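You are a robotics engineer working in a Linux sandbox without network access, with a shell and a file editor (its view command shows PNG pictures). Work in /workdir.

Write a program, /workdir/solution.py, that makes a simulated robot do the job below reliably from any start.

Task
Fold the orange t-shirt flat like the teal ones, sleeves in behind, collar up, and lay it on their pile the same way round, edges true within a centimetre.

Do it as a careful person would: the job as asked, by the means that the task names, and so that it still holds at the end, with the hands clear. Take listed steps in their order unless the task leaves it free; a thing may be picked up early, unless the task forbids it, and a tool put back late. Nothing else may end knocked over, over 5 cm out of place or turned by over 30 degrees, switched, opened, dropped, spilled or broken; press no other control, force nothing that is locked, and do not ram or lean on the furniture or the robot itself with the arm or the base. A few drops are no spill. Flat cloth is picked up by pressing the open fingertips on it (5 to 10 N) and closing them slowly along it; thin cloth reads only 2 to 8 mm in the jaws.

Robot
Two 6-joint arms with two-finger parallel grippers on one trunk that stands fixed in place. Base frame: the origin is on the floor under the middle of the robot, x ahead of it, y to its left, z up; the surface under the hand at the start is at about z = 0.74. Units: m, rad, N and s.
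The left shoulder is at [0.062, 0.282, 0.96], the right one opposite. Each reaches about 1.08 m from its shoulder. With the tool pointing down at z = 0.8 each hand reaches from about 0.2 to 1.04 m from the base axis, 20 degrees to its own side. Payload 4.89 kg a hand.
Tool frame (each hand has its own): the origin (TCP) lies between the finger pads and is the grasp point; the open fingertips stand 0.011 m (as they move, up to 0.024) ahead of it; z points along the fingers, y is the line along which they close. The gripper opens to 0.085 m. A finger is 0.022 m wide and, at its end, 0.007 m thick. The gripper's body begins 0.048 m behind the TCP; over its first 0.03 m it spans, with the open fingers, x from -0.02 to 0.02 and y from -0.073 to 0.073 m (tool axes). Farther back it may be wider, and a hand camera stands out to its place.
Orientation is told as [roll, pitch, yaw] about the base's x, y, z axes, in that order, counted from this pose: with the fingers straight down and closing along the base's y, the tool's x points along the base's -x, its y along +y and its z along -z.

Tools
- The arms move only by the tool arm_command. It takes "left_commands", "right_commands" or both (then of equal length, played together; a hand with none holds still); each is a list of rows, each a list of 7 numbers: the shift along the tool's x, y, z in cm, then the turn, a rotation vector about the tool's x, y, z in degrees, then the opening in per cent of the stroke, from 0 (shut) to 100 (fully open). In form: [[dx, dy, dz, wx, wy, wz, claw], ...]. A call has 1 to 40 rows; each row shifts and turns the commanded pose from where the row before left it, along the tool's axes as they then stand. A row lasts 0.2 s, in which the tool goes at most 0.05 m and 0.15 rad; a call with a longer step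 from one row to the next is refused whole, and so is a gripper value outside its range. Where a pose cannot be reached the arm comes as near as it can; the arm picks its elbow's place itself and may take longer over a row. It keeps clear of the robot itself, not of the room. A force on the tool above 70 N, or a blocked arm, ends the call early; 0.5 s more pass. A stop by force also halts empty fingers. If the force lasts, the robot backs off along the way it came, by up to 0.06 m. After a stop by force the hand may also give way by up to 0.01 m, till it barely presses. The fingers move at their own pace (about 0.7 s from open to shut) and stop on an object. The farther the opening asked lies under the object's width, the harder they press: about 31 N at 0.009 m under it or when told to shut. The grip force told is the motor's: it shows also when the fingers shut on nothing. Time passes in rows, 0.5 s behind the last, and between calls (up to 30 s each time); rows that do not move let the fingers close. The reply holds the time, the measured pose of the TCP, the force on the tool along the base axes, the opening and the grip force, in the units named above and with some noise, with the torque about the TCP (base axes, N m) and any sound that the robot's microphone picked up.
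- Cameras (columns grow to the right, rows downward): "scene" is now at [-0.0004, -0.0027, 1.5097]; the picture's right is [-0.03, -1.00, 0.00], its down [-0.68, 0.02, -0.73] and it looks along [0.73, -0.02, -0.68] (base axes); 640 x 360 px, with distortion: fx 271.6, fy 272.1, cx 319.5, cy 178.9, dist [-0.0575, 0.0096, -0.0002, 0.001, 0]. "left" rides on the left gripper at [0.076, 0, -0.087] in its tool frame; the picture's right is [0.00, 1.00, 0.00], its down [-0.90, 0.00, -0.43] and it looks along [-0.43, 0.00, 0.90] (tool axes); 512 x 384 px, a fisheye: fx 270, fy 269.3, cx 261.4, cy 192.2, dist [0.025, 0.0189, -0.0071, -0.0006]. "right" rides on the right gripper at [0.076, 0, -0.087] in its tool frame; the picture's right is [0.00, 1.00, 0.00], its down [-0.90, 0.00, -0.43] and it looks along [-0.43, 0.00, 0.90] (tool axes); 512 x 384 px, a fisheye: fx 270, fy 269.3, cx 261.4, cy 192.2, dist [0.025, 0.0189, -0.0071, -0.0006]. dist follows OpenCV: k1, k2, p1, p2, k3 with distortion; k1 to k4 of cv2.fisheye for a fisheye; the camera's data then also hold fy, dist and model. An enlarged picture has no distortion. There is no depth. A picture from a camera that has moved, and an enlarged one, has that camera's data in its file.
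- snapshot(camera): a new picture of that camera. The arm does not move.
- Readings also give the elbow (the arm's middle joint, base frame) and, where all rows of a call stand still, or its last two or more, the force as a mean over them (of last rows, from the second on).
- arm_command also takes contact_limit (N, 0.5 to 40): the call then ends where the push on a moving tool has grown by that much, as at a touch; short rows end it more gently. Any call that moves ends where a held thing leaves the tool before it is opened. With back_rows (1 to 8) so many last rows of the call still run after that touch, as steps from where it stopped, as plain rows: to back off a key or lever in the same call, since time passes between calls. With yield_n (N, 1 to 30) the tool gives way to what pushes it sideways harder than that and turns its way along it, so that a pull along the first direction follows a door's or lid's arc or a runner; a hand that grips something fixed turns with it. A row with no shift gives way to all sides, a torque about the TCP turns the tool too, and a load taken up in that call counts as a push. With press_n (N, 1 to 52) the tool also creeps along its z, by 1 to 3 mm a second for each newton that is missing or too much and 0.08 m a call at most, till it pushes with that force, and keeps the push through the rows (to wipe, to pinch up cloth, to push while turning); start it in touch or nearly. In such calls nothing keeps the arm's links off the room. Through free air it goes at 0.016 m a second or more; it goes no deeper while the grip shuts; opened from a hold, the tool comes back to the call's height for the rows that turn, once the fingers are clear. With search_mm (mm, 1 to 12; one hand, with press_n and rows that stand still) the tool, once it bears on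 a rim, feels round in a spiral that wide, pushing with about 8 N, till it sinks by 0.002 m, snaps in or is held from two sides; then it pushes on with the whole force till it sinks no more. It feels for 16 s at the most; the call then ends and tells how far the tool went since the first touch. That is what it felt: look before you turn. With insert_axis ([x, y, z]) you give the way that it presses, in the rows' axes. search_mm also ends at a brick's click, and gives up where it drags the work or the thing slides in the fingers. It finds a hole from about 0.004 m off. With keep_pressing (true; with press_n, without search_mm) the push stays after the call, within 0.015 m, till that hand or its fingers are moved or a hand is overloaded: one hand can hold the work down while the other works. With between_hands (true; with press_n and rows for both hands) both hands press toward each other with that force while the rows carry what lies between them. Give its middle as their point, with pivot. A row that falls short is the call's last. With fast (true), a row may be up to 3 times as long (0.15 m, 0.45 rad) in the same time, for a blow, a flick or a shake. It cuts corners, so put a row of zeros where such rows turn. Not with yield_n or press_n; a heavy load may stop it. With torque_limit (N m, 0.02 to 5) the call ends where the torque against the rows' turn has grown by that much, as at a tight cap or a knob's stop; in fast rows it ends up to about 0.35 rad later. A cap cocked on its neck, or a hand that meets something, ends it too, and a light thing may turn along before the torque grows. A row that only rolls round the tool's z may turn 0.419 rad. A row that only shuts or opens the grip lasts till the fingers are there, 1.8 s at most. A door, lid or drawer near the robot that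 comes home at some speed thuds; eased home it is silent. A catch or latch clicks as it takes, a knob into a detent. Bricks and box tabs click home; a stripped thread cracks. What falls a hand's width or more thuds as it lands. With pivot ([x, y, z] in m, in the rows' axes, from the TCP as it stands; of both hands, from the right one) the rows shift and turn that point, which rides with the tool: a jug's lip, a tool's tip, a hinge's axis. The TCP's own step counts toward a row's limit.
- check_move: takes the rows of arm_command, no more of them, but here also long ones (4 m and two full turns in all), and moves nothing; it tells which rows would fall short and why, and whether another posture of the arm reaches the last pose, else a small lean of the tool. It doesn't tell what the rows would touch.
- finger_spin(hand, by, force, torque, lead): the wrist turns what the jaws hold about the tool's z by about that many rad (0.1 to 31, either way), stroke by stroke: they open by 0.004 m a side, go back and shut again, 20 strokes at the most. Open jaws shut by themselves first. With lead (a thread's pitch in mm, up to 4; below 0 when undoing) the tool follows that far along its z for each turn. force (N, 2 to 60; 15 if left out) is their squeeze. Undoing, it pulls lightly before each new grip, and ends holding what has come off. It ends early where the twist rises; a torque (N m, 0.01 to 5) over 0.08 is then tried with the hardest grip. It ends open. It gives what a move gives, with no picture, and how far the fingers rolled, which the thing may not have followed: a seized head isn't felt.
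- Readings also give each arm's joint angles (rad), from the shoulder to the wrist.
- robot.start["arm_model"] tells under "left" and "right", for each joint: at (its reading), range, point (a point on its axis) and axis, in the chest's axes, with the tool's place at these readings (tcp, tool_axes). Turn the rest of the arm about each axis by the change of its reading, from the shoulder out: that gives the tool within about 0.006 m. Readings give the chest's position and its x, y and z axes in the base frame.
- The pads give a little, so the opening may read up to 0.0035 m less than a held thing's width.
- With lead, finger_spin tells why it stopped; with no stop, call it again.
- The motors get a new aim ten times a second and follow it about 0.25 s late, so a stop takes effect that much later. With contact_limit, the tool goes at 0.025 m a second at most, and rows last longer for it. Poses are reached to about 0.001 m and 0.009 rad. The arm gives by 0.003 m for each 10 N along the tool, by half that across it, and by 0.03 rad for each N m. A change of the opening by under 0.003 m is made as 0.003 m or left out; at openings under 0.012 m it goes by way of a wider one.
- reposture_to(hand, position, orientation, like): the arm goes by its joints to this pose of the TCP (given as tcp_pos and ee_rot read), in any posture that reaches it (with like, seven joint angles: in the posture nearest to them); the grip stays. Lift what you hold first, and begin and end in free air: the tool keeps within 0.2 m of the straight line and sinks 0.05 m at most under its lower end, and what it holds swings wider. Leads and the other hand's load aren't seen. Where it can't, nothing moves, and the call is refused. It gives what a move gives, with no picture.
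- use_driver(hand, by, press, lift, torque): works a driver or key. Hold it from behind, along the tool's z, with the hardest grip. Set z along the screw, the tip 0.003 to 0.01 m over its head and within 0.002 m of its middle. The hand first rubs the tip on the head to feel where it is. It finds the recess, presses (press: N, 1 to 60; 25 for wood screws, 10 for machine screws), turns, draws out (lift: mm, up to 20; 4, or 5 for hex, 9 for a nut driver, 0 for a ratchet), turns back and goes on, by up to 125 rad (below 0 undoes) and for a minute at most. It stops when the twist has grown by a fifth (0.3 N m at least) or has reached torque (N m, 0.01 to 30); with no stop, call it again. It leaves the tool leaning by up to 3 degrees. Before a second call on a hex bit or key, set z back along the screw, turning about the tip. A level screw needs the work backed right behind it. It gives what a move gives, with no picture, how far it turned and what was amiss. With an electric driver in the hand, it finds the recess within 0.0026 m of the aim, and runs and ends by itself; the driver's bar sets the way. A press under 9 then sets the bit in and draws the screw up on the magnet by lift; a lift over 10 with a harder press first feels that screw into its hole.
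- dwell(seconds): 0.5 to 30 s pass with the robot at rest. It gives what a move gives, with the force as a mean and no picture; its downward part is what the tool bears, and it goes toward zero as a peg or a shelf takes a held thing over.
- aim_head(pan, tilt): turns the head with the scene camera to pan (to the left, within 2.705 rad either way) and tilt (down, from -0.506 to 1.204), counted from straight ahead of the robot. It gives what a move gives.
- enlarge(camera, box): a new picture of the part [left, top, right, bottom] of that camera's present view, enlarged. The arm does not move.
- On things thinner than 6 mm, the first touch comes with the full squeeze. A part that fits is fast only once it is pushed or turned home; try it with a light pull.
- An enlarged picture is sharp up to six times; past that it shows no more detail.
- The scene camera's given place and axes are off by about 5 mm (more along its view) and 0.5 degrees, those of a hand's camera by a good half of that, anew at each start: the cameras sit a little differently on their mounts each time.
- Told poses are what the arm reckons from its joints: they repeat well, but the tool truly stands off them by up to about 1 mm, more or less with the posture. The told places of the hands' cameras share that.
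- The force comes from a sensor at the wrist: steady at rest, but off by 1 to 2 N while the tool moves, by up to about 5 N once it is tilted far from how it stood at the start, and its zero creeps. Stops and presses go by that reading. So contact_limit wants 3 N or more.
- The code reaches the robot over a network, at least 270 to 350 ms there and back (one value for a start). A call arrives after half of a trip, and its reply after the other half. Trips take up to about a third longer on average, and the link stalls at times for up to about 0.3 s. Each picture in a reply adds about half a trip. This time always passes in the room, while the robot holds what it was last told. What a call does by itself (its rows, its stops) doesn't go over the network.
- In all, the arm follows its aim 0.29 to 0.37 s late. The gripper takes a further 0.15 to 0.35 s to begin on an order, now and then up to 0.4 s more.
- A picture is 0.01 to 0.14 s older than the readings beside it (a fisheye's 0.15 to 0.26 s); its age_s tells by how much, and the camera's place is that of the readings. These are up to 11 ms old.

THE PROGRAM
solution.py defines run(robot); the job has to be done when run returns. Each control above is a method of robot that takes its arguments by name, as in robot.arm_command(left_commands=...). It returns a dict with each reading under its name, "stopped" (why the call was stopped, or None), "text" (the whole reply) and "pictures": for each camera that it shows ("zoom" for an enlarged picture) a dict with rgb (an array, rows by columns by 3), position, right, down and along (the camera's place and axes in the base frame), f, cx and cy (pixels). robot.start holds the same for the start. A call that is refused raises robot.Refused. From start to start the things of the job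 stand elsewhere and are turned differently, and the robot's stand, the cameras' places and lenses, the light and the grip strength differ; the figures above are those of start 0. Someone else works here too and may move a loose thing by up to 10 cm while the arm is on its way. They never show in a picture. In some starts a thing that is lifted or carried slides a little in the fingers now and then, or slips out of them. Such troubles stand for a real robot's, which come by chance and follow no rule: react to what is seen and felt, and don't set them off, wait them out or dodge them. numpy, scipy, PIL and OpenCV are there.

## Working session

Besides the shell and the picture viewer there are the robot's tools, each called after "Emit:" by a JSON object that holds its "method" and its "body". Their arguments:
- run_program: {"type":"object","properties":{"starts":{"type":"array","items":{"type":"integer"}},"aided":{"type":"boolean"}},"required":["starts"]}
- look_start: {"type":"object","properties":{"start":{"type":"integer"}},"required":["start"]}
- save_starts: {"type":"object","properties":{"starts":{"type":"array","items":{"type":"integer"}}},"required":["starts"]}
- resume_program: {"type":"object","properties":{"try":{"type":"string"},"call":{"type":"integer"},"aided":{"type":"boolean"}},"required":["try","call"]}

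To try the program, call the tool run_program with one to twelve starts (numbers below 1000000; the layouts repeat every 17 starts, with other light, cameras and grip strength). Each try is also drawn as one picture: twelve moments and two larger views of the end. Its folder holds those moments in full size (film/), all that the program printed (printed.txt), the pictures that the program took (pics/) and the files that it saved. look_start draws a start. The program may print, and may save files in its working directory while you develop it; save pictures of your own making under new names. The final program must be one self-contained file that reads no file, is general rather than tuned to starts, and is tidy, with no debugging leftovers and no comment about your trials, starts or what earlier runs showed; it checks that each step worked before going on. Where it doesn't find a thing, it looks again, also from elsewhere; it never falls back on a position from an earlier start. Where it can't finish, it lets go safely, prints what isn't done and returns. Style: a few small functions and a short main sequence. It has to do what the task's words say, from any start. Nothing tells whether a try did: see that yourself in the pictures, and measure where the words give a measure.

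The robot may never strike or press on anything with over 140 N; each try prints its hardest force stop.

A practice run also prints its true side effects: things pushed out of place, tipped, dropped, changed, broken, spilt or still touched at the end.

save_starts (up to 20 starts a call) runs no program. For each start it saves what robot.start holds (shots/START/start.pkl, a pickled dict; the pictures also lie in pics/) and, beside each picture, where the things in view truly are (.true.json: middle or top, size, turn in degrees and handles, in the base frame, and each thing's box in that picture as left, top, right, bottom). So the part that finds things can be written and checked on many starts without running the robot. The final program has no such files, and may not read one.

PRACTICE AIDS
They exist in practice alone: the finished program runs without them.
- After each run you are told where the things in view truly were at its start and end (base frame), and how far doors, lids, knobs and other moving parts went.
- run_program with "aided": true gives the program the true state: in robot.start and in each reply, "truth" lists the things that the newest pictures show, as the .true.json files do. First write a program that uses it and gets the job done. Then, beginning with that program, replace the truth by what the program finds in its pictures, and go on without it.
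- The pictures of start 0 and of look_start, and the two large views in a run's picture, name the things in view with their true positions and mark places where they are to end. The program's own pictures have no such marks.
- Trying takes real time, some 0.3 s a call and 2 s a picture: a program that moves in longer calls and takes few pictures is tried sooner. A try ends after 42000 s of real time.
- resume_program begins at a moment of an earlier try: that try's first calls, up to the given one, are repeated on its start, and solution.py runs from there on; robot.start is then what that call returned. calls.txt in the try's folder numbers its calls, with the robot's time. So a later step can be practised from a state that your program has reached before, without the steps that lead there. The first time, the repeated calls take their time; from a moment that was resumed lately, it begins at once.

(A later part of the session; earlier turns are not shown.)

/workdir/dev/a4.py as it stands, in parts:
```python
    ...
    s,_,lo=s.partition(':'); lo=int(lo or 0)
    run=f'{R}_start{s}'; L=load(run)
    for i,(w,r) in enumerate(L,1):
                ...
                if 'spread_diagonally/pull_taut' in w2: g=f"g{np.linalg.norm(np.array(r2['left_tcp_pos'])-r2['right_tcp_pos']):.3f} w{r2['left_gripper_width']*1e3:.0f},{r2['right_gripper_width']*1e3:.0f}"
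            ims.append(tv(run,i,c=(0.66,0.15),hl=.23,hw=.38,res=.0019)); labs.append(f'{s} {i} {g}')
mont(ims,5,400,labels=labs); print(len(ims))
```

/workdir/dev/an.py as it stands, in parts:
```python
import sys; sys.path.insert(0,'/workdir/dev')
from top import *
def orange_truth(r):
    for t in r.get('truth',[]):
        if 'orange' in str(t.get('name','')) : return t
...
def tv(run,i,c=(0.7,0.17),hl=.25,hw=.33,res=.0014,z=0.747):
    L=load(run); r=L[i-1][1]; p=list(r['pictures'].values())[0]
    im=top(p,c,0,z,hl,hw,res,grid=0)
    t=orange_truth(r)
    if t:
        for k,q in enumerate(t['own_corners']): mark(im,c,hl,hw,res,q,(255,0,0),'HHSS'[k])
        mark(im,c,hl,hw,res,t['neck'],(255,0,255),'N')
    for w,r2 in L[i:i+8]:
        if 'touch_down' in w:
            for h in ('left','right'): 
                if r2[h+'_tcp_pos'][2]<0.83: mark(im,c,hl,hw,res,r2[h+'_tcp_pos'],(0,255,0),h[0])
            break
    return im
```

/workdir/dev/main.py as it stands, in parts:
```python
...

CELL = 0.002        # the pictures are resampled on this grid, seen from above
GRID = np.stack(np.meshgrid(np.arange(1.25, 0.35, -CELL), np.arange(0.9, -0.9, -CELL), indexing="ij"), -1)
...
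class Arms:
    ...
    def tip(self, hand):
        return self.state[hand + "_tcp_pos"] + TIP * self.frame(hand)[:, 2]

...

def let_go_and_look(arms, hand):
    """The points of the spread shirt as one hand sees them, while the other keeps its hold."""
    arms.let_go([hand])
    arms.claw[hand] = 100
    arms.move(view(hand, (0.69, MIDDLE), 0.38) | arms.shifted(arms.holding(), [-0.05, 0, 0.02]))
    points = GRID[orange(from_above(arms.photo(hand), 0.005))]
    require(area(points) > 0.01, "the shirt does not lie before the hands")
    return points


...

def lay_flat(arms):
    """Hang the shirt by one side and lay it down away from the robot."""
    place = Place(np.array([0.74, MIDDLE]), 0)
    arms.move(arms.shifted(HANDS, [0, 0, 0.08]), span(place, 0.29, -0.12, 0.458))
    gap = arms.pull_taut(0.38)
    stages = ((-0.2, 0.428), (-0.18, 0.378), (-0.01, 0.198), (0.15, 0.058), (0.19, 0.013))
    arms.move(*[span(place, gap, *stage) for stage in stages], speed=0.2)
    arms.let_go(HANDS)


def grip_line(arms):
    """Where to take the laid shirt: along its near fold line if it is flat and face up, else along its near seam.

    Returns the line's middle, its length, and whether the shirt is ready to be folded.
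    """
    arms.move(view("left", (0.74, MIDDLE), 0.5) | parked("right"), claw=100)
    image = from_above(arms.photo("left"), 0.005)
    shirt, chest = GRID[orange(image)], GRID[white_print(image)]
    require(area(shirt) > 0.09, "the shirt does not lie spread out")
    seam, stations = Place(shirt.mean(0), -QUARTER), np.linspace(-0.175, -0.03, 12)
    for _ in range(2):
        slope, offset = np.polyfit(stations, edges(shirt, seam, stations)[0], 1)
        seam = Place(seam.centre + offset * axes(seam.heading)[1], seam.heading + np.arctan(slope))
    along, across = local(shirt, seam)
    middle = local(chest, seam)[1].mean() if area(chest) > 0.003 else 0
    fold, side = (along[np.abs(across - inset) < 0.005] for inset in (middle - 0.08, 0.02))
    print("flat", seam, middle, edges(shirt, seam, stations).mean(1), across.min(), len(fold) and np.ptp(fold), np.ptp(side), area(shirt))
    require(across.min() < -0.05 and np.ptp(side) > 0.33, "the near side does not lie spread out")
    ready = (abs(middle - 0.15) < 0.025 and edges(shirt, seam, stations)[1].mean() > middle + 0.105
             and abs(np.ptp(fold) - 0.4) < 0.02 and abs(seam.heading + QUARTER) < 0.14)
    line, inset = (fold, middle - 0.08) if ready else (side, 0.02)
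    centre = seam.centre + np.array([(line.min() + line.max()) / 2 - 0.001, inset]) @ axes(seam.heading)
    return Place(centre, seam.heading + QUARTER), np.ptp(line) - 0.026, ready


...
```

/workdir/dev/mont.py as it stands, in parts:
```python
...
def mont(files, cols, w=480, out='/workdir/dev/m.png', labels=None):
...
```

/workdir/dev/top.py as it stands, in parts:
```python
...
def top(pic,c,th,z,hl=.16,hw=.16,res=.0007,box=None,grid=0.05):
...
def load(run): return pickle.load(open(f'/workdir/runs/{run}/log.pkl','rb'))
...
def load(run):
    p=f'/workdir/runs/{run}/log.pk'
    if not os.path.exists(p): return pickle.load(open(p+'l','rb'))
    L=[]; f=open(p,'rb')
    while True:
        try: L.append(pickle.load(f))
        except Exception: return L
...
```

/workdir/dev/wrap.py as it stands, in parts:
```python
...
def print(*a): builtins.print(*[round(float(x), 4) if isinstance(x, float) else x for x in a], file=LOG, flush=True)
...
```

Emit:
{"method": "run_program", "body": {"starts": [66,72,78,79,80,81,82,83,84,85,86,88], "aided": true}}

```text
start 66: the program ran to its end; ended at 782 s after 283 calls; force stops 0; side effects: none; picture: runs/025_start66/film.png
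truly, at the start (base frame, m): orange t-shirt middle [0.82, 0.064, 0.766], its own corners (two of the hem, then the upper outer ends) [[0.835, 0.052, 0.741], [0.822, 0.118, 0.741], [0.814, 0.159, 0.745], [0.858, -0.027, 0.741]], the middle of its top edge [0.859, 0.173, 0.741], 24% lying open; folded teal t-shirt middle [0.831, -0.273, 0.771], turned -82.0 degrees; folded teal t-shirt middle [0.831, -0.265, 0.75], turned -85.0 degrees
truly, at the end (base frame, m): orange t-shirt middle [0.816, -0.277, 0.795], its own corners (two of the hem, then the upper outer ends) [[0.905, -0.257, 0.786], [0.917, -0.351, 0.783], [0.868, -0.233, 0.811], [0.863, -0.263, 0.793]], the middle of its top edge [0.919, -0.257, 0.785], 25% lying open
/workdir/runs/025_start66

start 72: the program ran to its end; ended at 583 s after 211 calls; force stops 0; side effects: none; picture: runs/025_start72/film.png
truly, at the start (base frame, m): orange t-shirt middle [0.802, -0.035, 0.766], its own corners (two of the hem, then the upper outer ends) [[0.819, -0.044, 0.741], [0.793, 0.017, 0.741], [0.776, 0.056, 0.745], [0.857, -0.117, 0.741]], the middle of its top edge [0.818, 0.079, 0.741], 24% lying open; folded teal t-shirt middle [0.733, -0.247, 0.771], turned -94.0 degrees; folded teal t-shirt middle [0.731, -0.248, 0.75], turned -96.0 degrees
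truly, at the end (base frame, m): orange t-shirt middle [0.797, 0.114, 0.746], its own corners (two of the hem, then the upper outer ends) [[0.908, 0.335, 0.744], [0.674, 0.291, 0.742], [0.587, 0.073, 0.743], [0.859, -0.014, 0.754]], the middle of its top edge [0.799, -0.069, 0.742], 79% lying open; folded teal t-shirt middle [0.73, -0.248, 0.771], turned -94.0 degrees
/workdir/runs/025_start72

start 78: the program ran to its end; ended at 673 s after 238 calls; force stops 0; side effects: none; picture: runs/025_start78/film.png
truly, at the start (base frame, m): orange t-shirt middle [0.765, -0.087, 0.766], its own corners (two of the hem, then the upper outer ends) [[0.78, -0.098, 0.741], [0.765, -0.033, 0.741], [0.755, 0.008, 0.745], [0.806, -0.177, 0.741]], the middle of its top edge [0.799, 0.023, 0.741], 24% lying open; folded teal t-shirt middle [0.72, -0.494, 0.771], turned -87.0 degrees; folded teal t-shirt middle [0.72, -0.489, 0.75], turned -89.0 degrees
truly, at the end (base frame, m): orange t-shirt middle [0.705, -0.471, 0.795], its own corners (two of the hem, then the upper outer ends) [[0.792, -0.403, 0.787], [0.768, -0.538, 0.793], [0.768, -0.445, 0.792], [0.765, -0.451, 0.79]], the middle of its top edge [0.817, -0.468, 0.783], 30% lying open; folded teal t-shirt middle [0.718, -0.468, 0.771], turned -86.0 degrees; folded teal t-shirt middle [0.719, -0.463, 0.75], turned -89.0 degrees
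/workdir/runs/025_start78

start 79: the program ran to its end; ended at 660 s after 221 calls; force stops 0; side effects: none; picture: runs/025_start79/film.png
truly, at the start (base frame, m): orange t-shirt middle [0.848, -0.148, 0.766], its own corners (two of the hem, then the upper outer ends) [[0.863, -0.16, 0.741], [0.85, -0.094, 0.741], [0.842, -0.053, 0.745], [0.886, -0.239, 0.741]], the middle of its top edge [0.887, -0.039, 0.741], 24% lying open
truly, at the end (base frame, m): orange t-shirt middle [0.605, 0.229, 0.758], its own corners (two of the hem, then the upper outer ends) [[0.64, 0.359, 0.751], [0.634, 0.376, 0.744], [0.621, 0.195, 0.741], [0.547, 0.087, 0.76]], the middle of its top edge [0.63, 0.068, 0.747], 32% lying open
/workdir/runs/025_start79

start 80: the program ran to its end; ended at 596 s after 222 calls; force stops 0; side effects: none; picture: runs/025_start80/film.png
truly, at the start (base frame, m): orange t-shirt middle [0.85, -0.079, 0.766], its own corners (two of the hem, then the upper outer ends) [[0.865, -0.09, 0.741], [0.849, -0.025, 0.741], [0.839, 0.016, 0.745], [0.892, -0.168, 0.741]], the middle of its top edge [0.883, 0.031, 0.741], 24% lying open
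truly, at the end (base frame, m): orange t-shirt middle [0.946, -0.42, 0.795], its own corners (two of the hem, then the upper outer ends) [[1.031, -0.346, 0.784], [1.01, -0.514, 0.784], [1.016, -0.431, 0.79], [0.986, -0.436, 0.792]], the middle of its top edge [1.061, -0.425, 0.783], 31% lying open
/workdir/runs/025_start80

start 81: the program ran to its end; ended at 503 s after 173 calls; force stops 0; side effects: none; picture: runs/025_start81/film.png
truly, at the start (base frame, m): orange t-shirt middle [0.84, -0.124, 0.766], its own corners (two of the hem, then the upper outer ends) [[0.859, -0.128, 0.741], [0.817, -0.076, 0.741], [0.791, -0.043, 0.745], [0.916, -0.188, 0.741]], the middle of its top edge [0.824, -0.01, 0.741], 24% lying open; folded teal t-shirt middle [0.899, -0.509, 0.771], turned -89.0 degrees; folded teal t-shirt middle [0.897, -0.506, 0.75], turned -92.0 degrees
truly, at the end (base frame, m): orange t-shirt middle [0.884, -0.501, 0.796], its own corners (two of the hem, then the upper outer ends) [[0.952, -0.406, 0.783], [0.934, -0.551, 0.799], [0.962, -0.48, 0.789], [0.932, -0.514, 0.789]], the middle of its top edge [1.002, -0.492, 0.783], 31% lying open
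/workdir/runs/025_start81

start 82: the program ran to its end; ended at 756 s after 272 calls; force stops 0; side effects: none; picture: runs/025_start82/film.png
truly, at the start (base frame, m): orange t-shirt middle [0.834, 0.243, 0.766], its own corners (two of the hem, then the upper outer ends) [[0.853, 0.242, 0.741], [0.802, 0.286, 0.741], [0.77, 0.313, 0.745], [0.92, 0.194, 0.741]], the middle of its top edge [0.797, 0.352, 0.741], 24% lying open; folded teal t-shirt middle [0.834, -0.106, 0.771], turned -97.0 degrees; folded teal t-shirt middle [0.832, -0.109, 0.75], turned -99.0 degrees
truly, at the end (base frame, m): orange t-shirt middle [0.633, 0.215, 0.757], its own corners (two of the hem, then the upper outer ends) [[0.663, 0.019, 0.757], [0.608, 0.018, 0.742], [0.683, 0.248, 0.763], [0.551, 0.23, 0.741]], the middle of its top edge [0.608, 0.399, 0.742], 38% lying open
/workdir/runs/025_start82

start 83: the program ran to its end; ended at 656 s after 229 calls; force stops 0; side effects: none; picture: runs/025_start83/film.png
truly, at the start (base frame, m): orange t-shirt middle [0.82, 0.064, 0.766], its own corners (two of the hem, then the upper outer ends) [[0.835, 0.052, 0.741], [0.822, 0.118, 0.741], [0.814, 0.159, 0.745], [0.858, -0.027, 0.741]], the middle of its top edge [0.859, 0.173, 0.741], 24% lying open; folded teal t-shirt middle [0.831, -0.273, 0.771], turned -82.0 degrees; folded teal t-shirt middle [0.831, -0.265, 0.75], turned -85.0 degrees
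truly, at the end (base frame, m): orange t-shirt middle [0.813, -0.275, 0.795], its own corners (two of the hem, then the upper outer ends) [[0.881, -0.17, 0.785], [0.872, -0.328, 0.79], [0.896, -0.257, 0.783], [0.851, -0.287, 0.786]], the middle of its top edge [0.924, -0.239, 0.784], 30% lying open
/workdir/runs/025_start83

start 84: the program ran to its end; ended at 554 s after 200 calls; force stops 0; side effects: none; picture: runs/025_start84/film.png
truly, at the start (base frame, m): orange t-shirt middle [0.77, -0.01, 0.766], its own corners (two of the hem, then the upper outer ends) [[0.788, -0.012, 0.741], [0.739, 0.034, 0.741], [0.708, 0.062, 0.745], [0.854, -0.062, 0.741]], the middle of its top edge [0.736, 0.1, 0.741], 24% lying open; folded teal t-shirt middle [0.803, -0.429, 0.771], turned -119.0 degrees; folded teal t-shirt middle [0.801, -0.421, 0.75], turned -122.0 degrees
truly, at the end (base frame, m): orange t-shirt middle [0.624, 0.243, 0.765], its own corners (two of the hem, then the upper outer ends) [[0.567, 0.156, 0.742], [0.62, 0.239, 0.741], [0.593, 0.23, 0.741], [0.616, 0.18, 0.741]], the middle of its top edge [0.652, 0.17, 0.754], 22% lying open
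/workdir/runs/025_start84

start 85: the program ran to its end; ended at 740 s after 247 calls; force stops 0; side effects: none; picture: runs/025_start85/film.png
truly, at the start (base frame, m): orange t-shirt middle [0.793, -0.016, 0.766], its own corners (two of the hem, then the upper outer ends) [[0.812, -0.019, 0.741], [0.767, 0.03, 0.741], [0.738, 0.061, 0.745], [0.873, -0.075, 0.741]], the middle of its top edge [0.769, 0.096, 0.741], 24% lying open; folded teal t-shirt middle [0.834, -0.398, 0.771], turned -72.0 degrees; folded teal t-shirt middle [0.832, -0.391, 0.75], turned -75.0 degrees
truly, at the end (base frame, m): orange t-shirt middle [0.813, -0.397, 0.795], its own corners (two of the hem, then the upper outer ends) [[0.862, -0.347, 0.795], [0.907, -0.422, 0.783], [0.866, -0.344, 0.798], [0.845, -0.4, 0.791]], the middle of its top edge [0.915, -0.345, 0.789], 29% lying open
/workdir/runs/025_start85

start 86: the program ran to its end; ended at 640 s after 219 calls; force stops 0; side effects: none; picture: runs/025_start86/film.png
truly, at the start (base frame, m): orange t-shirt middle [0.775, 0.002, 0.766], its own corners (two of the hem, then the upper outer ends) [[0.789, -0.011, 0.741], [0.778, 0.055, 0.741], [0.771, 0.097, 0.745], [0.809, -0.091, 0.741]], the middle of its top edge [0.817, 0.109, 0.741], 24% lying open; folded teal t-shirt middle [0.966, -0.341, 0.771], turned -117.0 degrees; folded teal t-shirt middle [0.964, -0.333, 0.75], turned -120.0 degrees
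truly, at the end (base frame, m): orange t-shirt middle [0.948, -0.326, 0.795], its own corners (two of the hem, then the upper outer ends) [[1.042, -0.333, 0.79], [0.972, -0.433, 0.8], [1.017, -0.317, 0.813], [0.972, -0.367, 0.787]], the middle of its top edge [1.058, -0.353, 0.786], 28% lying open
/workdir/runs/025_start86

start 88: the program ran to its end; ended at 755 s after 253 calls; force stops 0; side effects: none; picture: runs/025_start88/film.png
truly, at the start (base frame, m): orange t-shirt middle [0.77, 0.046, 0.766], its own corners (two of the hem, then the upper outer ends) [[0.788, 0.04, 0.741], [0.751, 0.096, 0.741], [0.728, 0.131, 0.745], [0.839, -0.025, 0.741]], the middle of its top edge [0.765, 0.161, 0.741], 24% lying open; folded teal t-shirt middle [0.778, -0.332, 0.771], turned -91.0 degrees; folded teal t-shirt middle [0.776, -0.33, 0.75], turned -93.0 degrees
truly, at the end (base frame, m): orange t-shirt middle [0.816, 0.114, 0.746], its own corners (two of the hem, then the upper outer ends) [[0.689, 0.335, 0.742], [0.94, 0.337, 0.744], [0.849, -0.002, 0.747], [0.729, 0.056, 0.742]], the middle of its top edge [0.828, -0.074, 0.742], 80% lying open
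/workdir/runs/025_start88
```

```bash
cd /workdir; for d in runs/025_start*; do echo "== $d"; grep -v '^\[\|^pile' $d/log.txt | sed -e 's/Place(centre=array(\[\([^]]*\)\]), heading=np.float64(\(-\?[0-9]\.[0-9][0-9]\)[0-9e-]*))/P(\1 \2)/g' -e 's/np.float64(\(-\?[0-9]\.[0-9][0-9][0-9]\)[0-9e-]*)/\1/g' -e 's/^packet \(\[[^]]*\]\) \[[^]]*\] \[[^]]*\]/packet \1/' -e 's/^strip \(.*)\) \[.*/strip \1/' | cut -c1-130; done
```

```text
== runs/025_start66
variant A
spread True right P(0.76 , 0.176 -0.08) None
flat P(0.649, 0.14  -1.59) 0.1501 [-0.     0.302] -0.1004 0.4081 0.384 0.1302
strip [ 0.064 -0.005] 0.005 (array([0.697, 0.183]), -0.789, 0.430)
packet [ 0.    -0.002  0.01  -0.001] [-0.04  -0.007] 0.0049
fold_and_stack: the shirt's edges are not true to the pile's
spread False right False None
spread False left False None
spread False right False None
spread True right None P(0.734, 0.142 0.19)
spread True left False None
spread True right P(0.738, 0.142 -0.23) None
flat P(0.644, 0.127 -1.67) 0 [0.    0.289] -0.08 0.0203 0.3777 0.1202
flat P(0.658, 0.132 -1.59) 0.1435 [0.    0.287] -0.0878 0.4021 0.39 0.1258
strip [0.06  0.008] 0.0056 (array([0.699, 0.174]), -0.803, 0.440)
packet [ 0.006 -0.012 -0.003 -0.009] [-0.055  0.004] 0.0046
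fold_and_stack: the shirt's edges are not true to the pile's
Not done: the orange shirt does not lie neatly folded on the pile.
put_back: the pile does not slide
put_back: the pile does not slide
Not done: the pile is not back in its place.
== runs/025_start72
variant A
spread True right Place(centre=array([0.768, 0.196]), heading=np.float64(0.0)) None
flat P(0.649, 0.14  -1.56) 0.1492 [0.    0.299] -0.0954 0.4041 0.3841 0.126
strip [0.067 0.001] 0.0053 (array([0.7  , 0.167]), -0.773, 0.415)
packet [-0.     0.004  0.004 -0.001] [-0.034  0.002] 0.0056
fold_and_stack: forced redo
spread True right None None
spread True right P(0.762, 0.152 -0.08) None
flat P(0.634, 0.094 -1.82) 0 [-0.     0.289] -0.052 0 0.2993 0.1102
fold_and_stack: the near side does not lie spread out
spread True right P(0.686, 0.104 -0.23) None
flat P(0.665, 0.138 -1.83) 0.1584 [-0.     0.262] -0.0785 0.4022 0.3833 0.1144
flat P(0.645, 0.14  -1.77) 0 [-0.     0.273] -0.0723 0 0.3891 0.1237
flat P(0.639, 0.13  -1.64) 0.1587 [0.    0.299] -0.0535 0.3612 0.3089 0.1178
fold_and_stack: the near side does not lie spread out
Not done: the orange shirt does not lie neatly folded on the pile.
== runs/025_start78
variant A
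spread True right P(0.754, 0.2   -0.05) None
flat P(0.646, 0.14  -1.61) 0.1578 [-0.     0.305] -0.0872 0.4024 0.3803 0.1309
strip [ 0.063 -0.004] 0.005 (array([0.693, 0.176]), -0.781, 0.421)
packet [-0.     0.004  0.005  0.006] [-0.034 -0.005] 0.0049
fold_and_stack: forced redo
spread True right None None
spread True right None None
spread True right P(0.634, 0.034 -0.40) None
flat P(0.662, 0.134 -1.67) 0 [0.001 0.28 ] -0.0225 0 0.2997 0.1009
fold_and_stack: the near side does not lie spread out
spread True right Place(centre=array([0.756, 0.202]), heading=np.float64(0.0)) None
flat P(0.653, 0.141 -1.54) 0 [-0.     0.297] -0.092 0.038 0.3802 0.1249
flat P(0.675, 0.134 -1.55) 0.1443 [0.    0.271] -0.0917 0.4121 0.3861 0.1212
strip [ 0.063 -0.004] 0.0052 (array([0.704, 0.166]), -0.799, 0.423)
packet [0.002 0.    0.008 0.007] [-0.039 -0.007] 0.0048
fold_and_stack: the shirt's edges are not true to the pile's
Not done: the orange shirt does not lie neatly folded on the pile.
== runs/025_start79
variant B
forced random hold
spread False right False P(0.624, 0.206 0.77)
spread False left False None
spread False right False None
spread False left False None
spread True right None None
spread True right P(0.712, 0.16  0.17) None
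fold_and_stack: the shirt does not lie spread out
spread True right None None
spread True right None None
spread True right None None
spread True right None None
spread True right None None
spread True right None None
spread True right None None
fold_and_stack: the shirt does not come open
Not done: the orange shirt does not lie neatly folded on the pile.
== runs/025_start80
variant C
spread True right Place(centre=array([0.758, 0.2  ]), heading=np.float64(0.0)) None
fold_and_stack: forced slip
spread True right None P(0.674, 0.266 0.37)
spread True left False P(0.698, 0.18  0.21)
spread True right None None
spread True right None None
spread True right None None
spread True right None None
spread True right None None
fold_and_stack: the shirt does not come open
spread True right P(0.742, 0.178 -0.10) None
flat P(0.656, 0.156 -1.67) 0.1538 [-0.     0.301] -0.0931 0.398 0.3795 0.1298
strip [0.066 0.001] 0.005 (array([0.693, 0.18 ]), -0.785, 0.422)
packet [0.005 0.002 0.016 0.004] [-0.036  0.   ] 0.0048
fold_and_stack: the shirt's edges are not true to the pile's
Not done: the orange shirt does not lie neatly folded on the pile.
== runs/025_start81
variant A
spread True right P(0.772, 0.204 -0.03) None
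flat P(0.661, 0.147 -1.59) 0.1445 [0.    0.291] -0.0988 0.3962 0.3742 0.1223
strip [ 0.067 -0.002] 0.0056 (array([0.695, 0.178]), -0.789, 0.416)
packet [-0.     0.002  0.002  0.001] [-0.031 -0.001] 0.0051
fold_and_stack: forced redo
spread True right P(0.732, 0.16  -0.19) None
flat P(0.661, 0.127 -1.53) 0 [0.    0.287] -0.0823 0.02 0.3665 0.1198
flat P(0.677, 0.134 -1.67) 0.1528 [-0.     0.274] -0.0875 0.4022 0.3843 0.1191
strip [ 0.071 -0.001] 0.005 (array([0.696, 0.176]), -0.774, 0.420)
packet [0.    0.004 0.009 0.002] [-0.024 -0.002] 0.0051
== runs/025_start82
variant B
forced random hold
spread False right False None
spread False left False None
spread True right None None
spread True right None None
spread True right None None
spread True right None None
spread True right None None
fold_and_stack: the shirt does not come open
spread True right None None
spread True right P(0.748, 0.118 -0.12) None
flat P(0.682, 0.129 -1.91) 0.1492 [-0.     0.234] -0.0757 0.3486 0.3106 0.0937
fold_and_stack: the near side does not lie spread out
spread False right False None
spread True right None None
spread False left False None
spread True right None None
spread True right None P(0.658, 0.176 0.43)
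spread False left False None
spread False right False None
fold_and_stack: the shirt does not come open
Not done: the orange shirt does not lie neatly folded on the pile.
== runs/025_start83
variant C
spread True right P(0.776, 0.206 -0.03) None
fold_and_stack: forced slip
spread False right False None
spread False left False None
spread True right None P(0.776, 0.148 0.28)
spread True left False None
spread True right None None
spread True right P(0.752, 0.164 -0.19) None
flat P(0.641, 0.11  -1.84) 0.1568 [-0.     0.285] -0.0684 0.3615 0.3222 0.1109
fold_and_stack: the near side does not lie spread out
spread True right P(0.792, 0.19  -0.07) None
flat P(0.654, 0.121 -1.66) 0 [-0.     0.272] -0.0951 0.0462 0.383 0.12
flat P(0.649, 0.131 -1.66) 0.155 [-0.     0.278] -0.0739 0.4056 0.3848 0.1225
strip [0.068 0.007] 0.0053 (array([0.68 , 0.191]), -0.771, 0.431)
packet [0.006 0.004 0.004 0.007] [-0.035  0.008] 0.0049
== runs/025_start84
variant A
spread True right P(0.764, 0.218 -0.05) None
flat P(0.665, 0.154 -1.63) 0.1442 [-0.    0.29] -0.1016 0.3969 0.3772 0.1207
strip [ 0.065 -0.002] 0.0052 (array([0.691, 0.181]), -0.754, 0.423)
packet [0.005 0.004 0.002 0.001] [-0.038 -0.002] 0.0052
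fold_and_stack: forced redo
spread True right Place(centre=array([0.694, 0.176]), heading=np.float64(0.0)) None
fold_and_stack: the shirt does not lie spread out
spread False right False None
spread False left False None
spread True right P(0.596, 0.214 -0.43) None
fold_and_stack: no cloth in the left hand
Not done: the orange shirt does not lie neatly folded on the pile.
== runs/025_start85
variant B
forced random hold
spread False right False None
spread False left False P(0.668, 0.208 0.69)
spread True right None None
spread True right None None
spread True right P(0.722, 0.168 -0.08) None
fold_and_stack: the shirt does not lie spread out
spread False right False None
spread False left False None
spread False right False None
spread True right None P(0.734, 0.152 0.17)
spread True left False None
spread True right None None
spread True right P(0.74 , 0.144 -0.19) None
flat P(0.661, 0.137 -1.62) 0 [0.    0.288] -0.0877 0.0341 0.3806 0.1258
flat P(0.665, 0.131 -1.56) 0.146 [-0.    0.28] -0.0832 0.404 0.39 0.1233
strip [ 0.065 -0.003] 0.0058 (array([0.699, 0.167]), -0.784, 0.429)
packet [0.008 0.002 0.003 0.006] [-0.044 -0.002] 0.0052
== runs/025_start86
variant C
spread True right P(0.75 , 0.186 -0.08) None
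fold_and_stack: forced slip
spread False right False P(0.682, 0.242 0.58)
spread True right None None
spread True right None None
spread True right None None
spread True right None None
spread True right None None
spread True right None None
fold_and_stack: the shirt does not come open
spread True right P(0.746, 0.208 -0.03) None
flat P(0.657, 0.146 -1.58) 0.1413 [-0.     0.289] -0.094 0.4 0.38 0.1222
strip [0.064 0.006] 0.0055 (array([0.7  , 0.169]), -0.777, 0.421)
packet [ 0.002  0.     0.001 -0.003] [-0.039  0.007] 0.0052
== runs/025_start88
variant B
forced random hold
spread False right False None
spread False left False None
spread True right None None
spread True right None P(0.572, 0.034 0.19)
spread True left False None
spread False right False None
spread True right None None
fold_and_stack: the shirt does not come open
spread False right False None
spread False left False None
spread True right None None
spread True right None P(0.772, 0.15  0.26)
spread True left False None
spread True right None None
spread True right P(0.754, 0.156 -0.15) None
flat P(0.64 , 0.123 -1.77) 0.1675 [0.    0.288] -0.0674 0.3769 0.3636 0.1155
flat P(0.662, 0.143 -1.43) 0 [-0.     0.297] -0.1057 0.0667 0.4033 0.1276
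flat P(0.696, 0.136 -1.39) 0 [-0.     0.271] -0.0509 0 0.391 0.1039
flat P(0.667, 0.141 -1.52) 0 [-0.   0.3] -0.0138 0 0.3628 0.1167
fold_and_stack: the near side does not lie spread out
Not done: the orange shirt does not lie neatly folded on the pile.
```

```bash
cd /workdir; cat dev/an.py; cat > dev/a12.py <<'E'
import sys,glob,re; sys.path.insert(0,'/workdir/dev')
from an import *
import main as S
R=sys.argv[1]
ims=[];labs=[]
for s in sys.argv[2:]:
    s,_,lo=s.partition(':'); lo,_,hi=lo.partition('-'); lo=int(lo or 0); hi=int(hi or 999)
    run=f'{R}_start{s}'; L=load(run); g=''
    for i,(w,r) in enumerate(L,1):
        if 'spread/pull_taut' in w: g=f"g{np.linalg.norm(np.array(r['left_tcp_pos'])-r['right_tcp_pos']):.3f} w{r['left_gripper_width']*1e3:.0f},{r['right_gripper_width']*1e3:.0f}"
        if lo<=i<=hi and r.get('pictures') and 'let_go_and_look' in w and w.startswith('snap'):
            p=list(r['pictures'].values())[0]
            im=top(p,(0.68,0.13),0,0.747,.25,.32,.002,grid=0)
            t=orange_truth(L[i-2][1]) or orange_truth(r)
            def px(q): return (int((0.13+.32-q[1])/.002),int((0.68+.25-q[0])/.002))
            im=np.ascontiguousarray(im)
            if t:
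                for n,q in zip(('H','H','S','S','N'),t['own_corners']+[t['neck']]): cv2.putText(im,n,(px(q)[0]-5,px(q)[1]+5),0,.5,(0,0,255),2)
            for w2,r2 in L[i:i+3]:
                if 'pinch' in w2:
                    h=list(r['pictures'])[0]; cv2.circle(im,px(r2[h+'_tcp_pos']),6,(0,255,0),2); break
            ims.append(im); labs.append(f'{s} {i} {list(r["pictures"])[0][0]} {g}')
mont(ims,6,320,labels=labs); print(len(ims))
E
python3 dev/a12.py 025 79 80:0-140 86:0-130
```

```text
import sys; sys.path.insert(0,'/workdir/dev')
from top import *
def orange_truth(r):
    for t in r.get('truth',[]):
        if 'orange' in str(t.get('name','')) : return t
def mark(im,c,hl,hw,res,p,col,txt=''):
    q=(int((hw-(p[1]-c[1]))/res),int((hl-(p[0]-c[0]))/res)); cv2.circle(im,q,5,col,2); cv2.putText(im,txt,(q[0]+6,q[1]-4),0,0.5,col,2)
def tv(run,i,c=(0.7,0.17),hl=.25,hw=.33,res=.0014,z=0.747):
    L=load(run); r=L[i-1][1]; p=list(r['pictures'].values())[0]
    im=top(p,c,0,z,hl,hw,res,grid=0)
    t=orange_truth(r)
    if t:
        for k,q in enumerate(t['own_corners']): mark(im,c,hl,hw,res,q,(255,0,0),'HHSS'[k])
        mark(im,c,hl,hw,res,t['neck'],(255,0,255),'N')
    for w,r2 in L[i:i+8]:
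        if 'touch_down' in w:
            for h in ('left','right'): 
                if r2[h+'_tcp_pos'][2]<0.83: mark(im,c,hl,hw,res,r2[h+'_tcp_pos'],(0,255,0),h[0])
            break
    return im
28
```

View /workdir/dev/m.png

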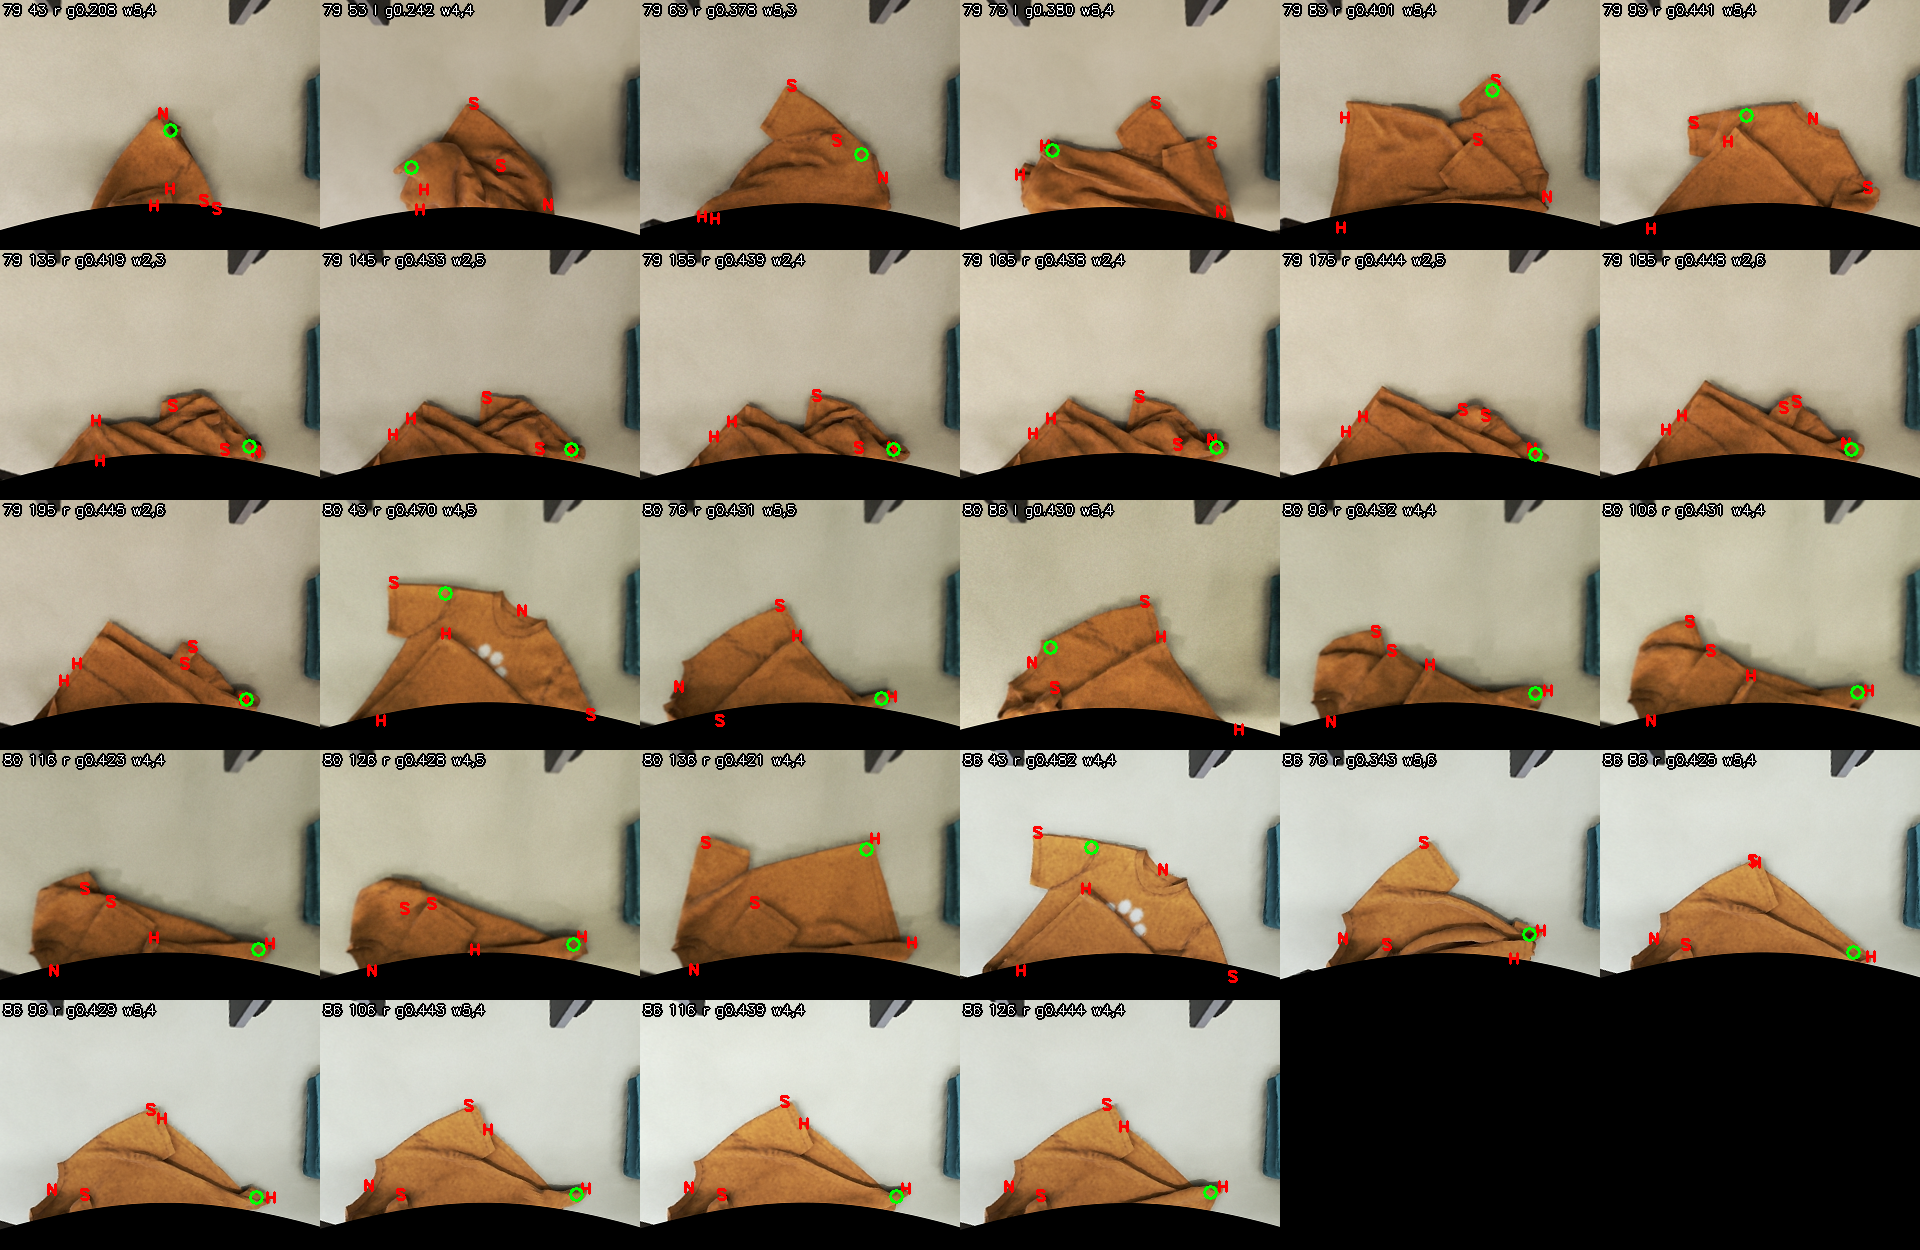

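```bash
cd /workdir; cat > dev/a13.py <<'E'
import sys,glob,re; sys.path.insert(0,'/workdir/dev')
from an import *
import main as S
R=sys.argv[1]
ims=[];labs=[]
def draw(p,t,L,i,c=(0.72,0.13),hands=None):
    im=np.ascontiguousarray(top(p,c,0,0.747,.25,.32,.002,grid=0))
    def px(q): return (int((c[1]+.32-q[1])/.002),int((c[0]+.25-q[0])/.002))
    if t:
        for n,q in zip(('H','H','S','S','N'),t['own_corners']+[t['neck']]): cv2.putText(im,n,(px(q)[0]-5,px(q)[1]+5),0,.5,(0,0,255),2)
    for w2,r2 in L[i:i+2]:
        if 'pinch' in w2:
            for h in hands: cv2.circle(im,px(r2[h+'_tcp_pos']),6,(0,255,0),2)
            break
    return im
for s in sys.argv[2:]:
    s,_,lo=s.partition(':'); lo,_,hi=lo.partition('-'); lo=int(lo or 0); hi=int(hi or 999)
    run=f'{R}_start{s}'; L=load(run); g=''
    for i,(w,r) in enumerate(L,1):
        if 'pull_taut' in w: g=f"g{np.linalg.norm(np.array(r['left_tcp_pos'])-r['right_tcp_pos']):.3f} w{r['left_gripper_width']*1e3:.0f},{r['right_gripper_width']*1e3:.0f}"
        if lo<=i<=hi and w.startswith('snap') and ('grip_line' in w or ('let_go_and_look' in w and 'take_side/pinch' in L[i][0] and any('lay_flat' in x[0] for x in L[i:i+6]))):
            p=list(r['pictures'].values())[0]
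            ims.append(draw(p,orange_truth(L[i-2][1]) or orange_truth(r),L,i,hands=S.HANDS if 'grip_line' in w else ['right'])); labs.append(f'{s} {i} {g}')
mont(ims,6,320,labels=labs); print(len(ims))
E
python3 dev/a13.py 025 66:90 72:90 78:90 79 81:90 82 83:60 84:90 85 88
```

```text
39
```

View /workdir/dev/m.png

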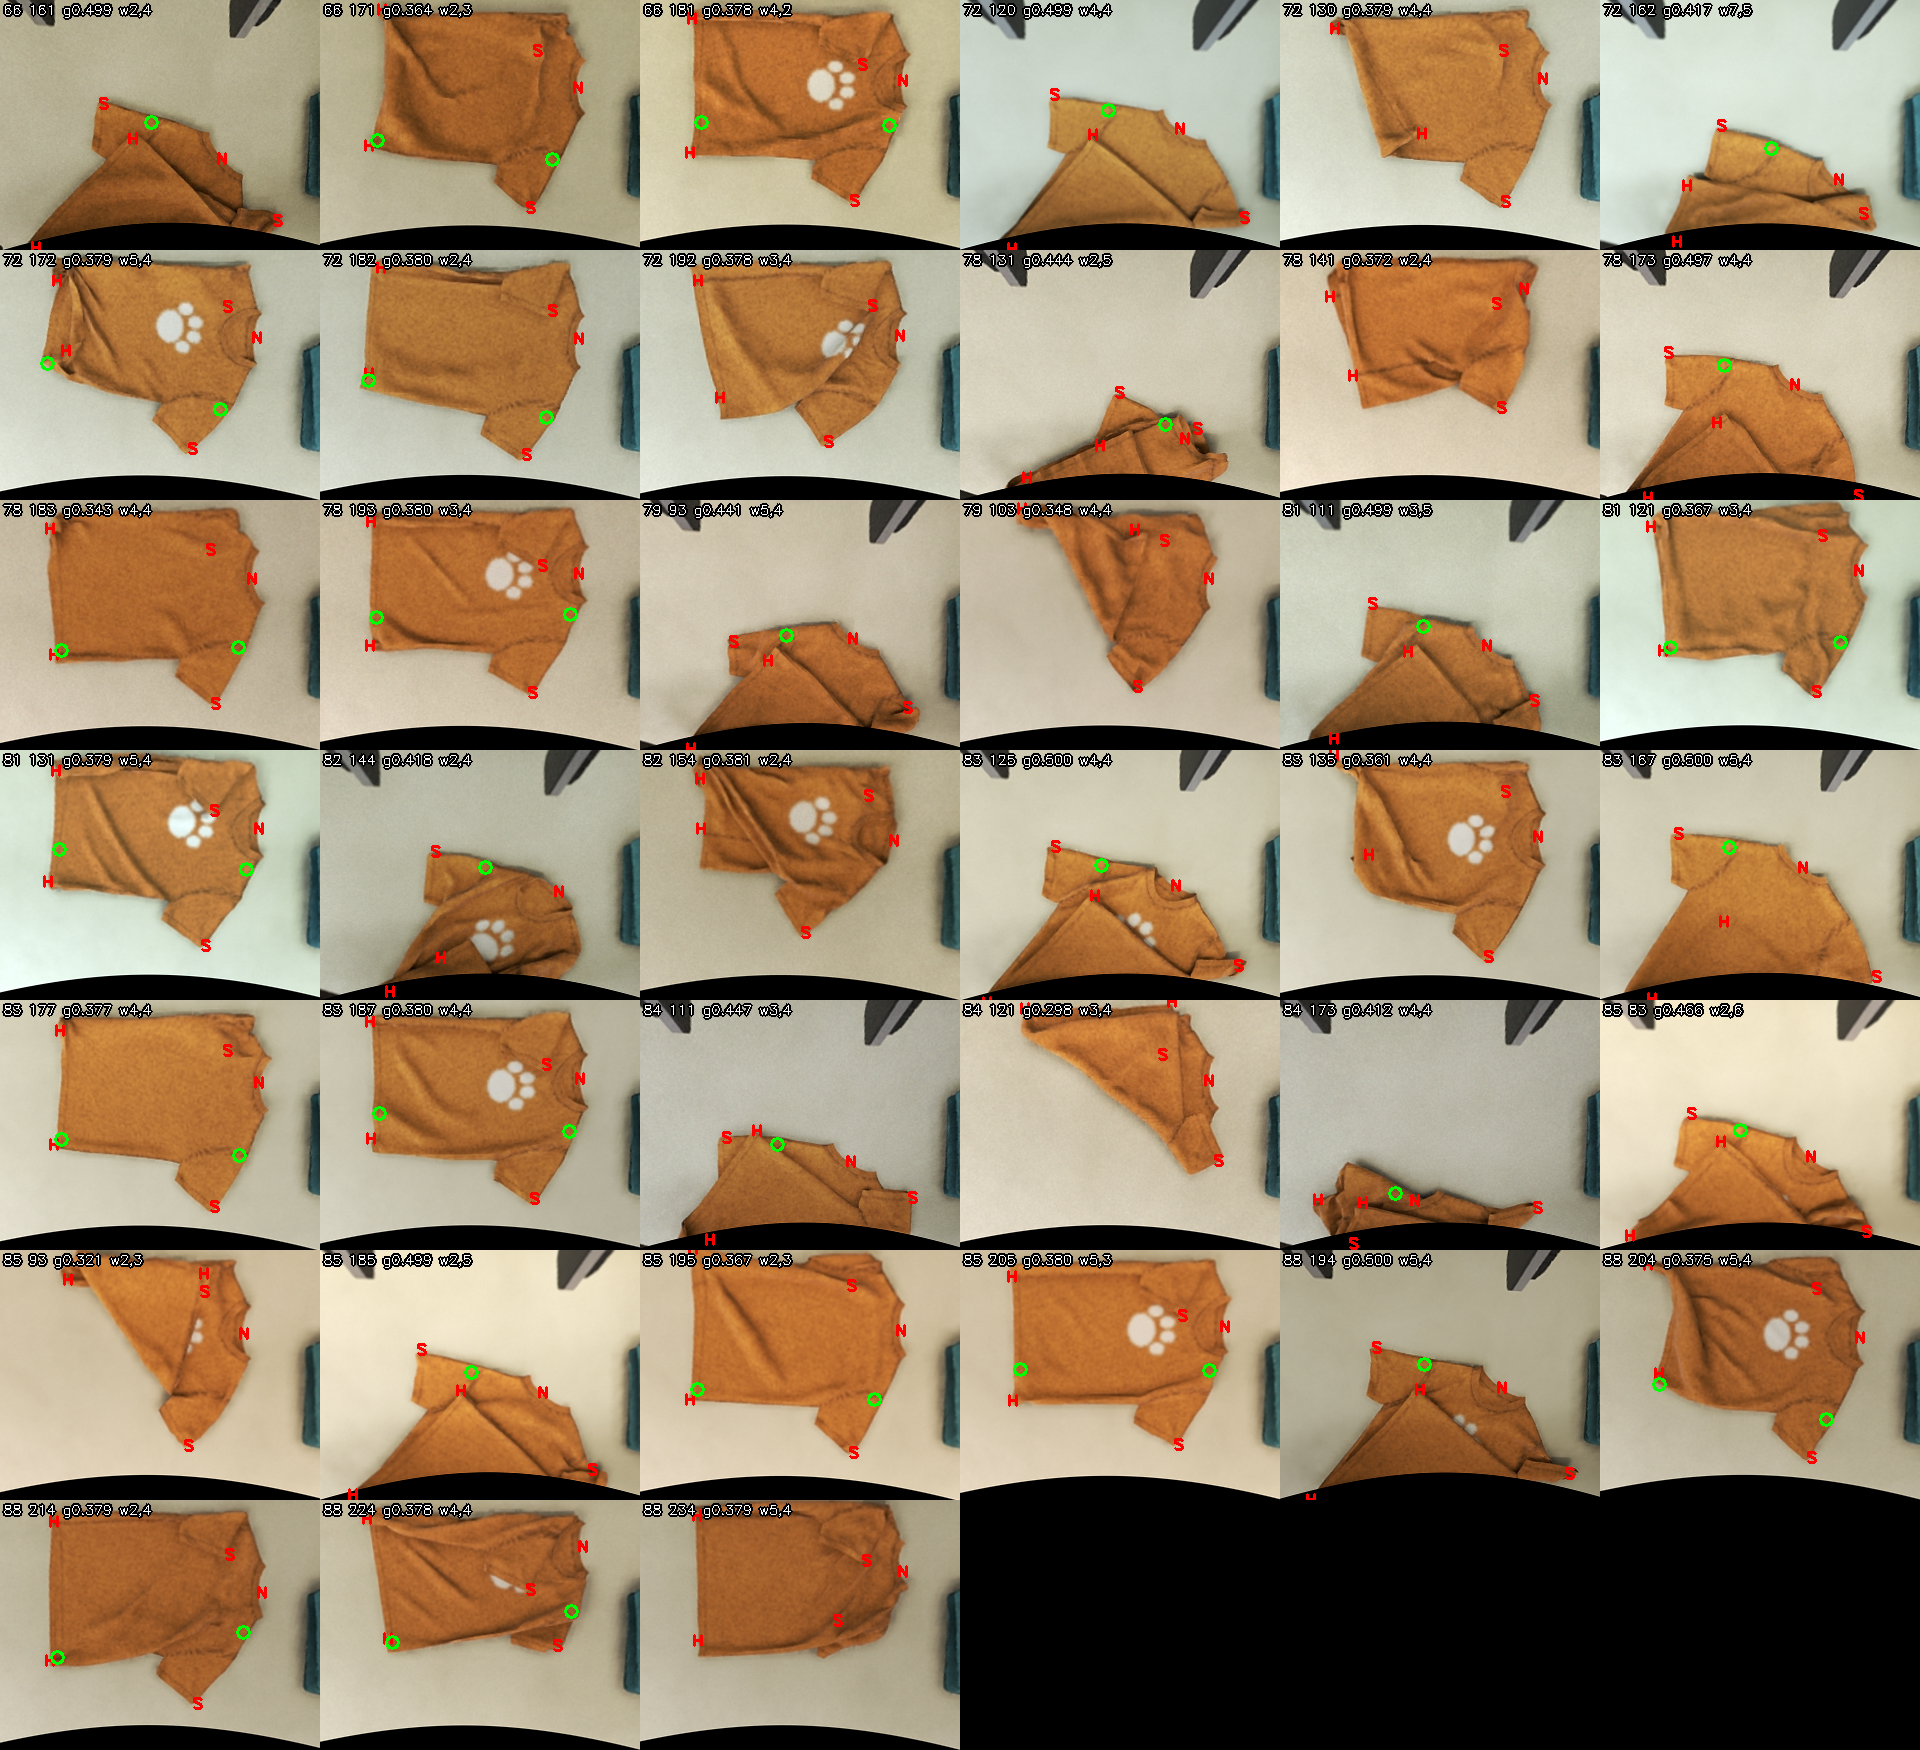

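```bash
cd /workdir; python3 dev/a6.py 025 2>&1 | head -60
```

```text
66  79          [-111.  109.] L [85. 86. 92. 90.] R [ -85.  -96. -106. -112.] hem [65. 37.] [ 66. -72.] N [100. -14.]
66 207          [-117.   99.] L [79. 80. 86. 82.] R [-85. -84. -90. -92.] hem [76. 23.] [ 96. -64.] N [86. 13.]
72  78          [-111.  115.] L [85. 85. 92. 94.] R [ -83.  -91.  -98. -104.] hem [61. 43.] [ 57. -46.] N [105.   7.]
78  79          [-109.  113.] L [ 88.  89. 101.  99.] R [ -86.  -93.  -99. -103.] hem [ 76. 106.] [ 64. -51.] N [103.  -4.]
78 219          [-111.  109.] L [ 88.  88. 102. 104.] R [ -84.  -92. -102. -102.] hem [78. 60.] [ 44. -70.] N [99. -2.]
80 203          [-115.  112.] L [85. 90. 98. 99.] R [ -89. -100. -114. -119.] hem [71. 76.] [ 66. -92.] N [107.   1.]
81  79          [-110.  112.] L [86. 84. 96. 96.] R [-84. -88. -96. -98.] hem [70. 39.] [ 51. -60.] N [104.   5.]
81 157          [-110.  114.] L [92. 90. 94. 94.] R [ -92.  -94. -102. -106.] hem [69. 85.] [ 38. -58.] N [111.  -4.]
83 213          [-116.  114.] L [ 82.  92. 105.  99.] R [-84. -96. -95. -97.] hem [69. 97.] [ 50. -58.] N [109.  27.]
84  79          [-116.  115.] L [85. 89. 96. 98.] R [ -85.  -89.  -96. -100.] hem [59. 52.] [ 55. -39.] N [107.  -0.]
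85 231          [-120.  114.] L [ 90.  97. 105.  89.] R [-88. -93. -99. -91.] hem [46. 39.] [ 69. -47.] N [97. 25.]
86 203          [-113.  111.] L [82. 85. 92. 83.] R [ -84.  -87. -100.  -83.] hem [74. 34.] [ 49. -84.] N [99. 20.]
12
```

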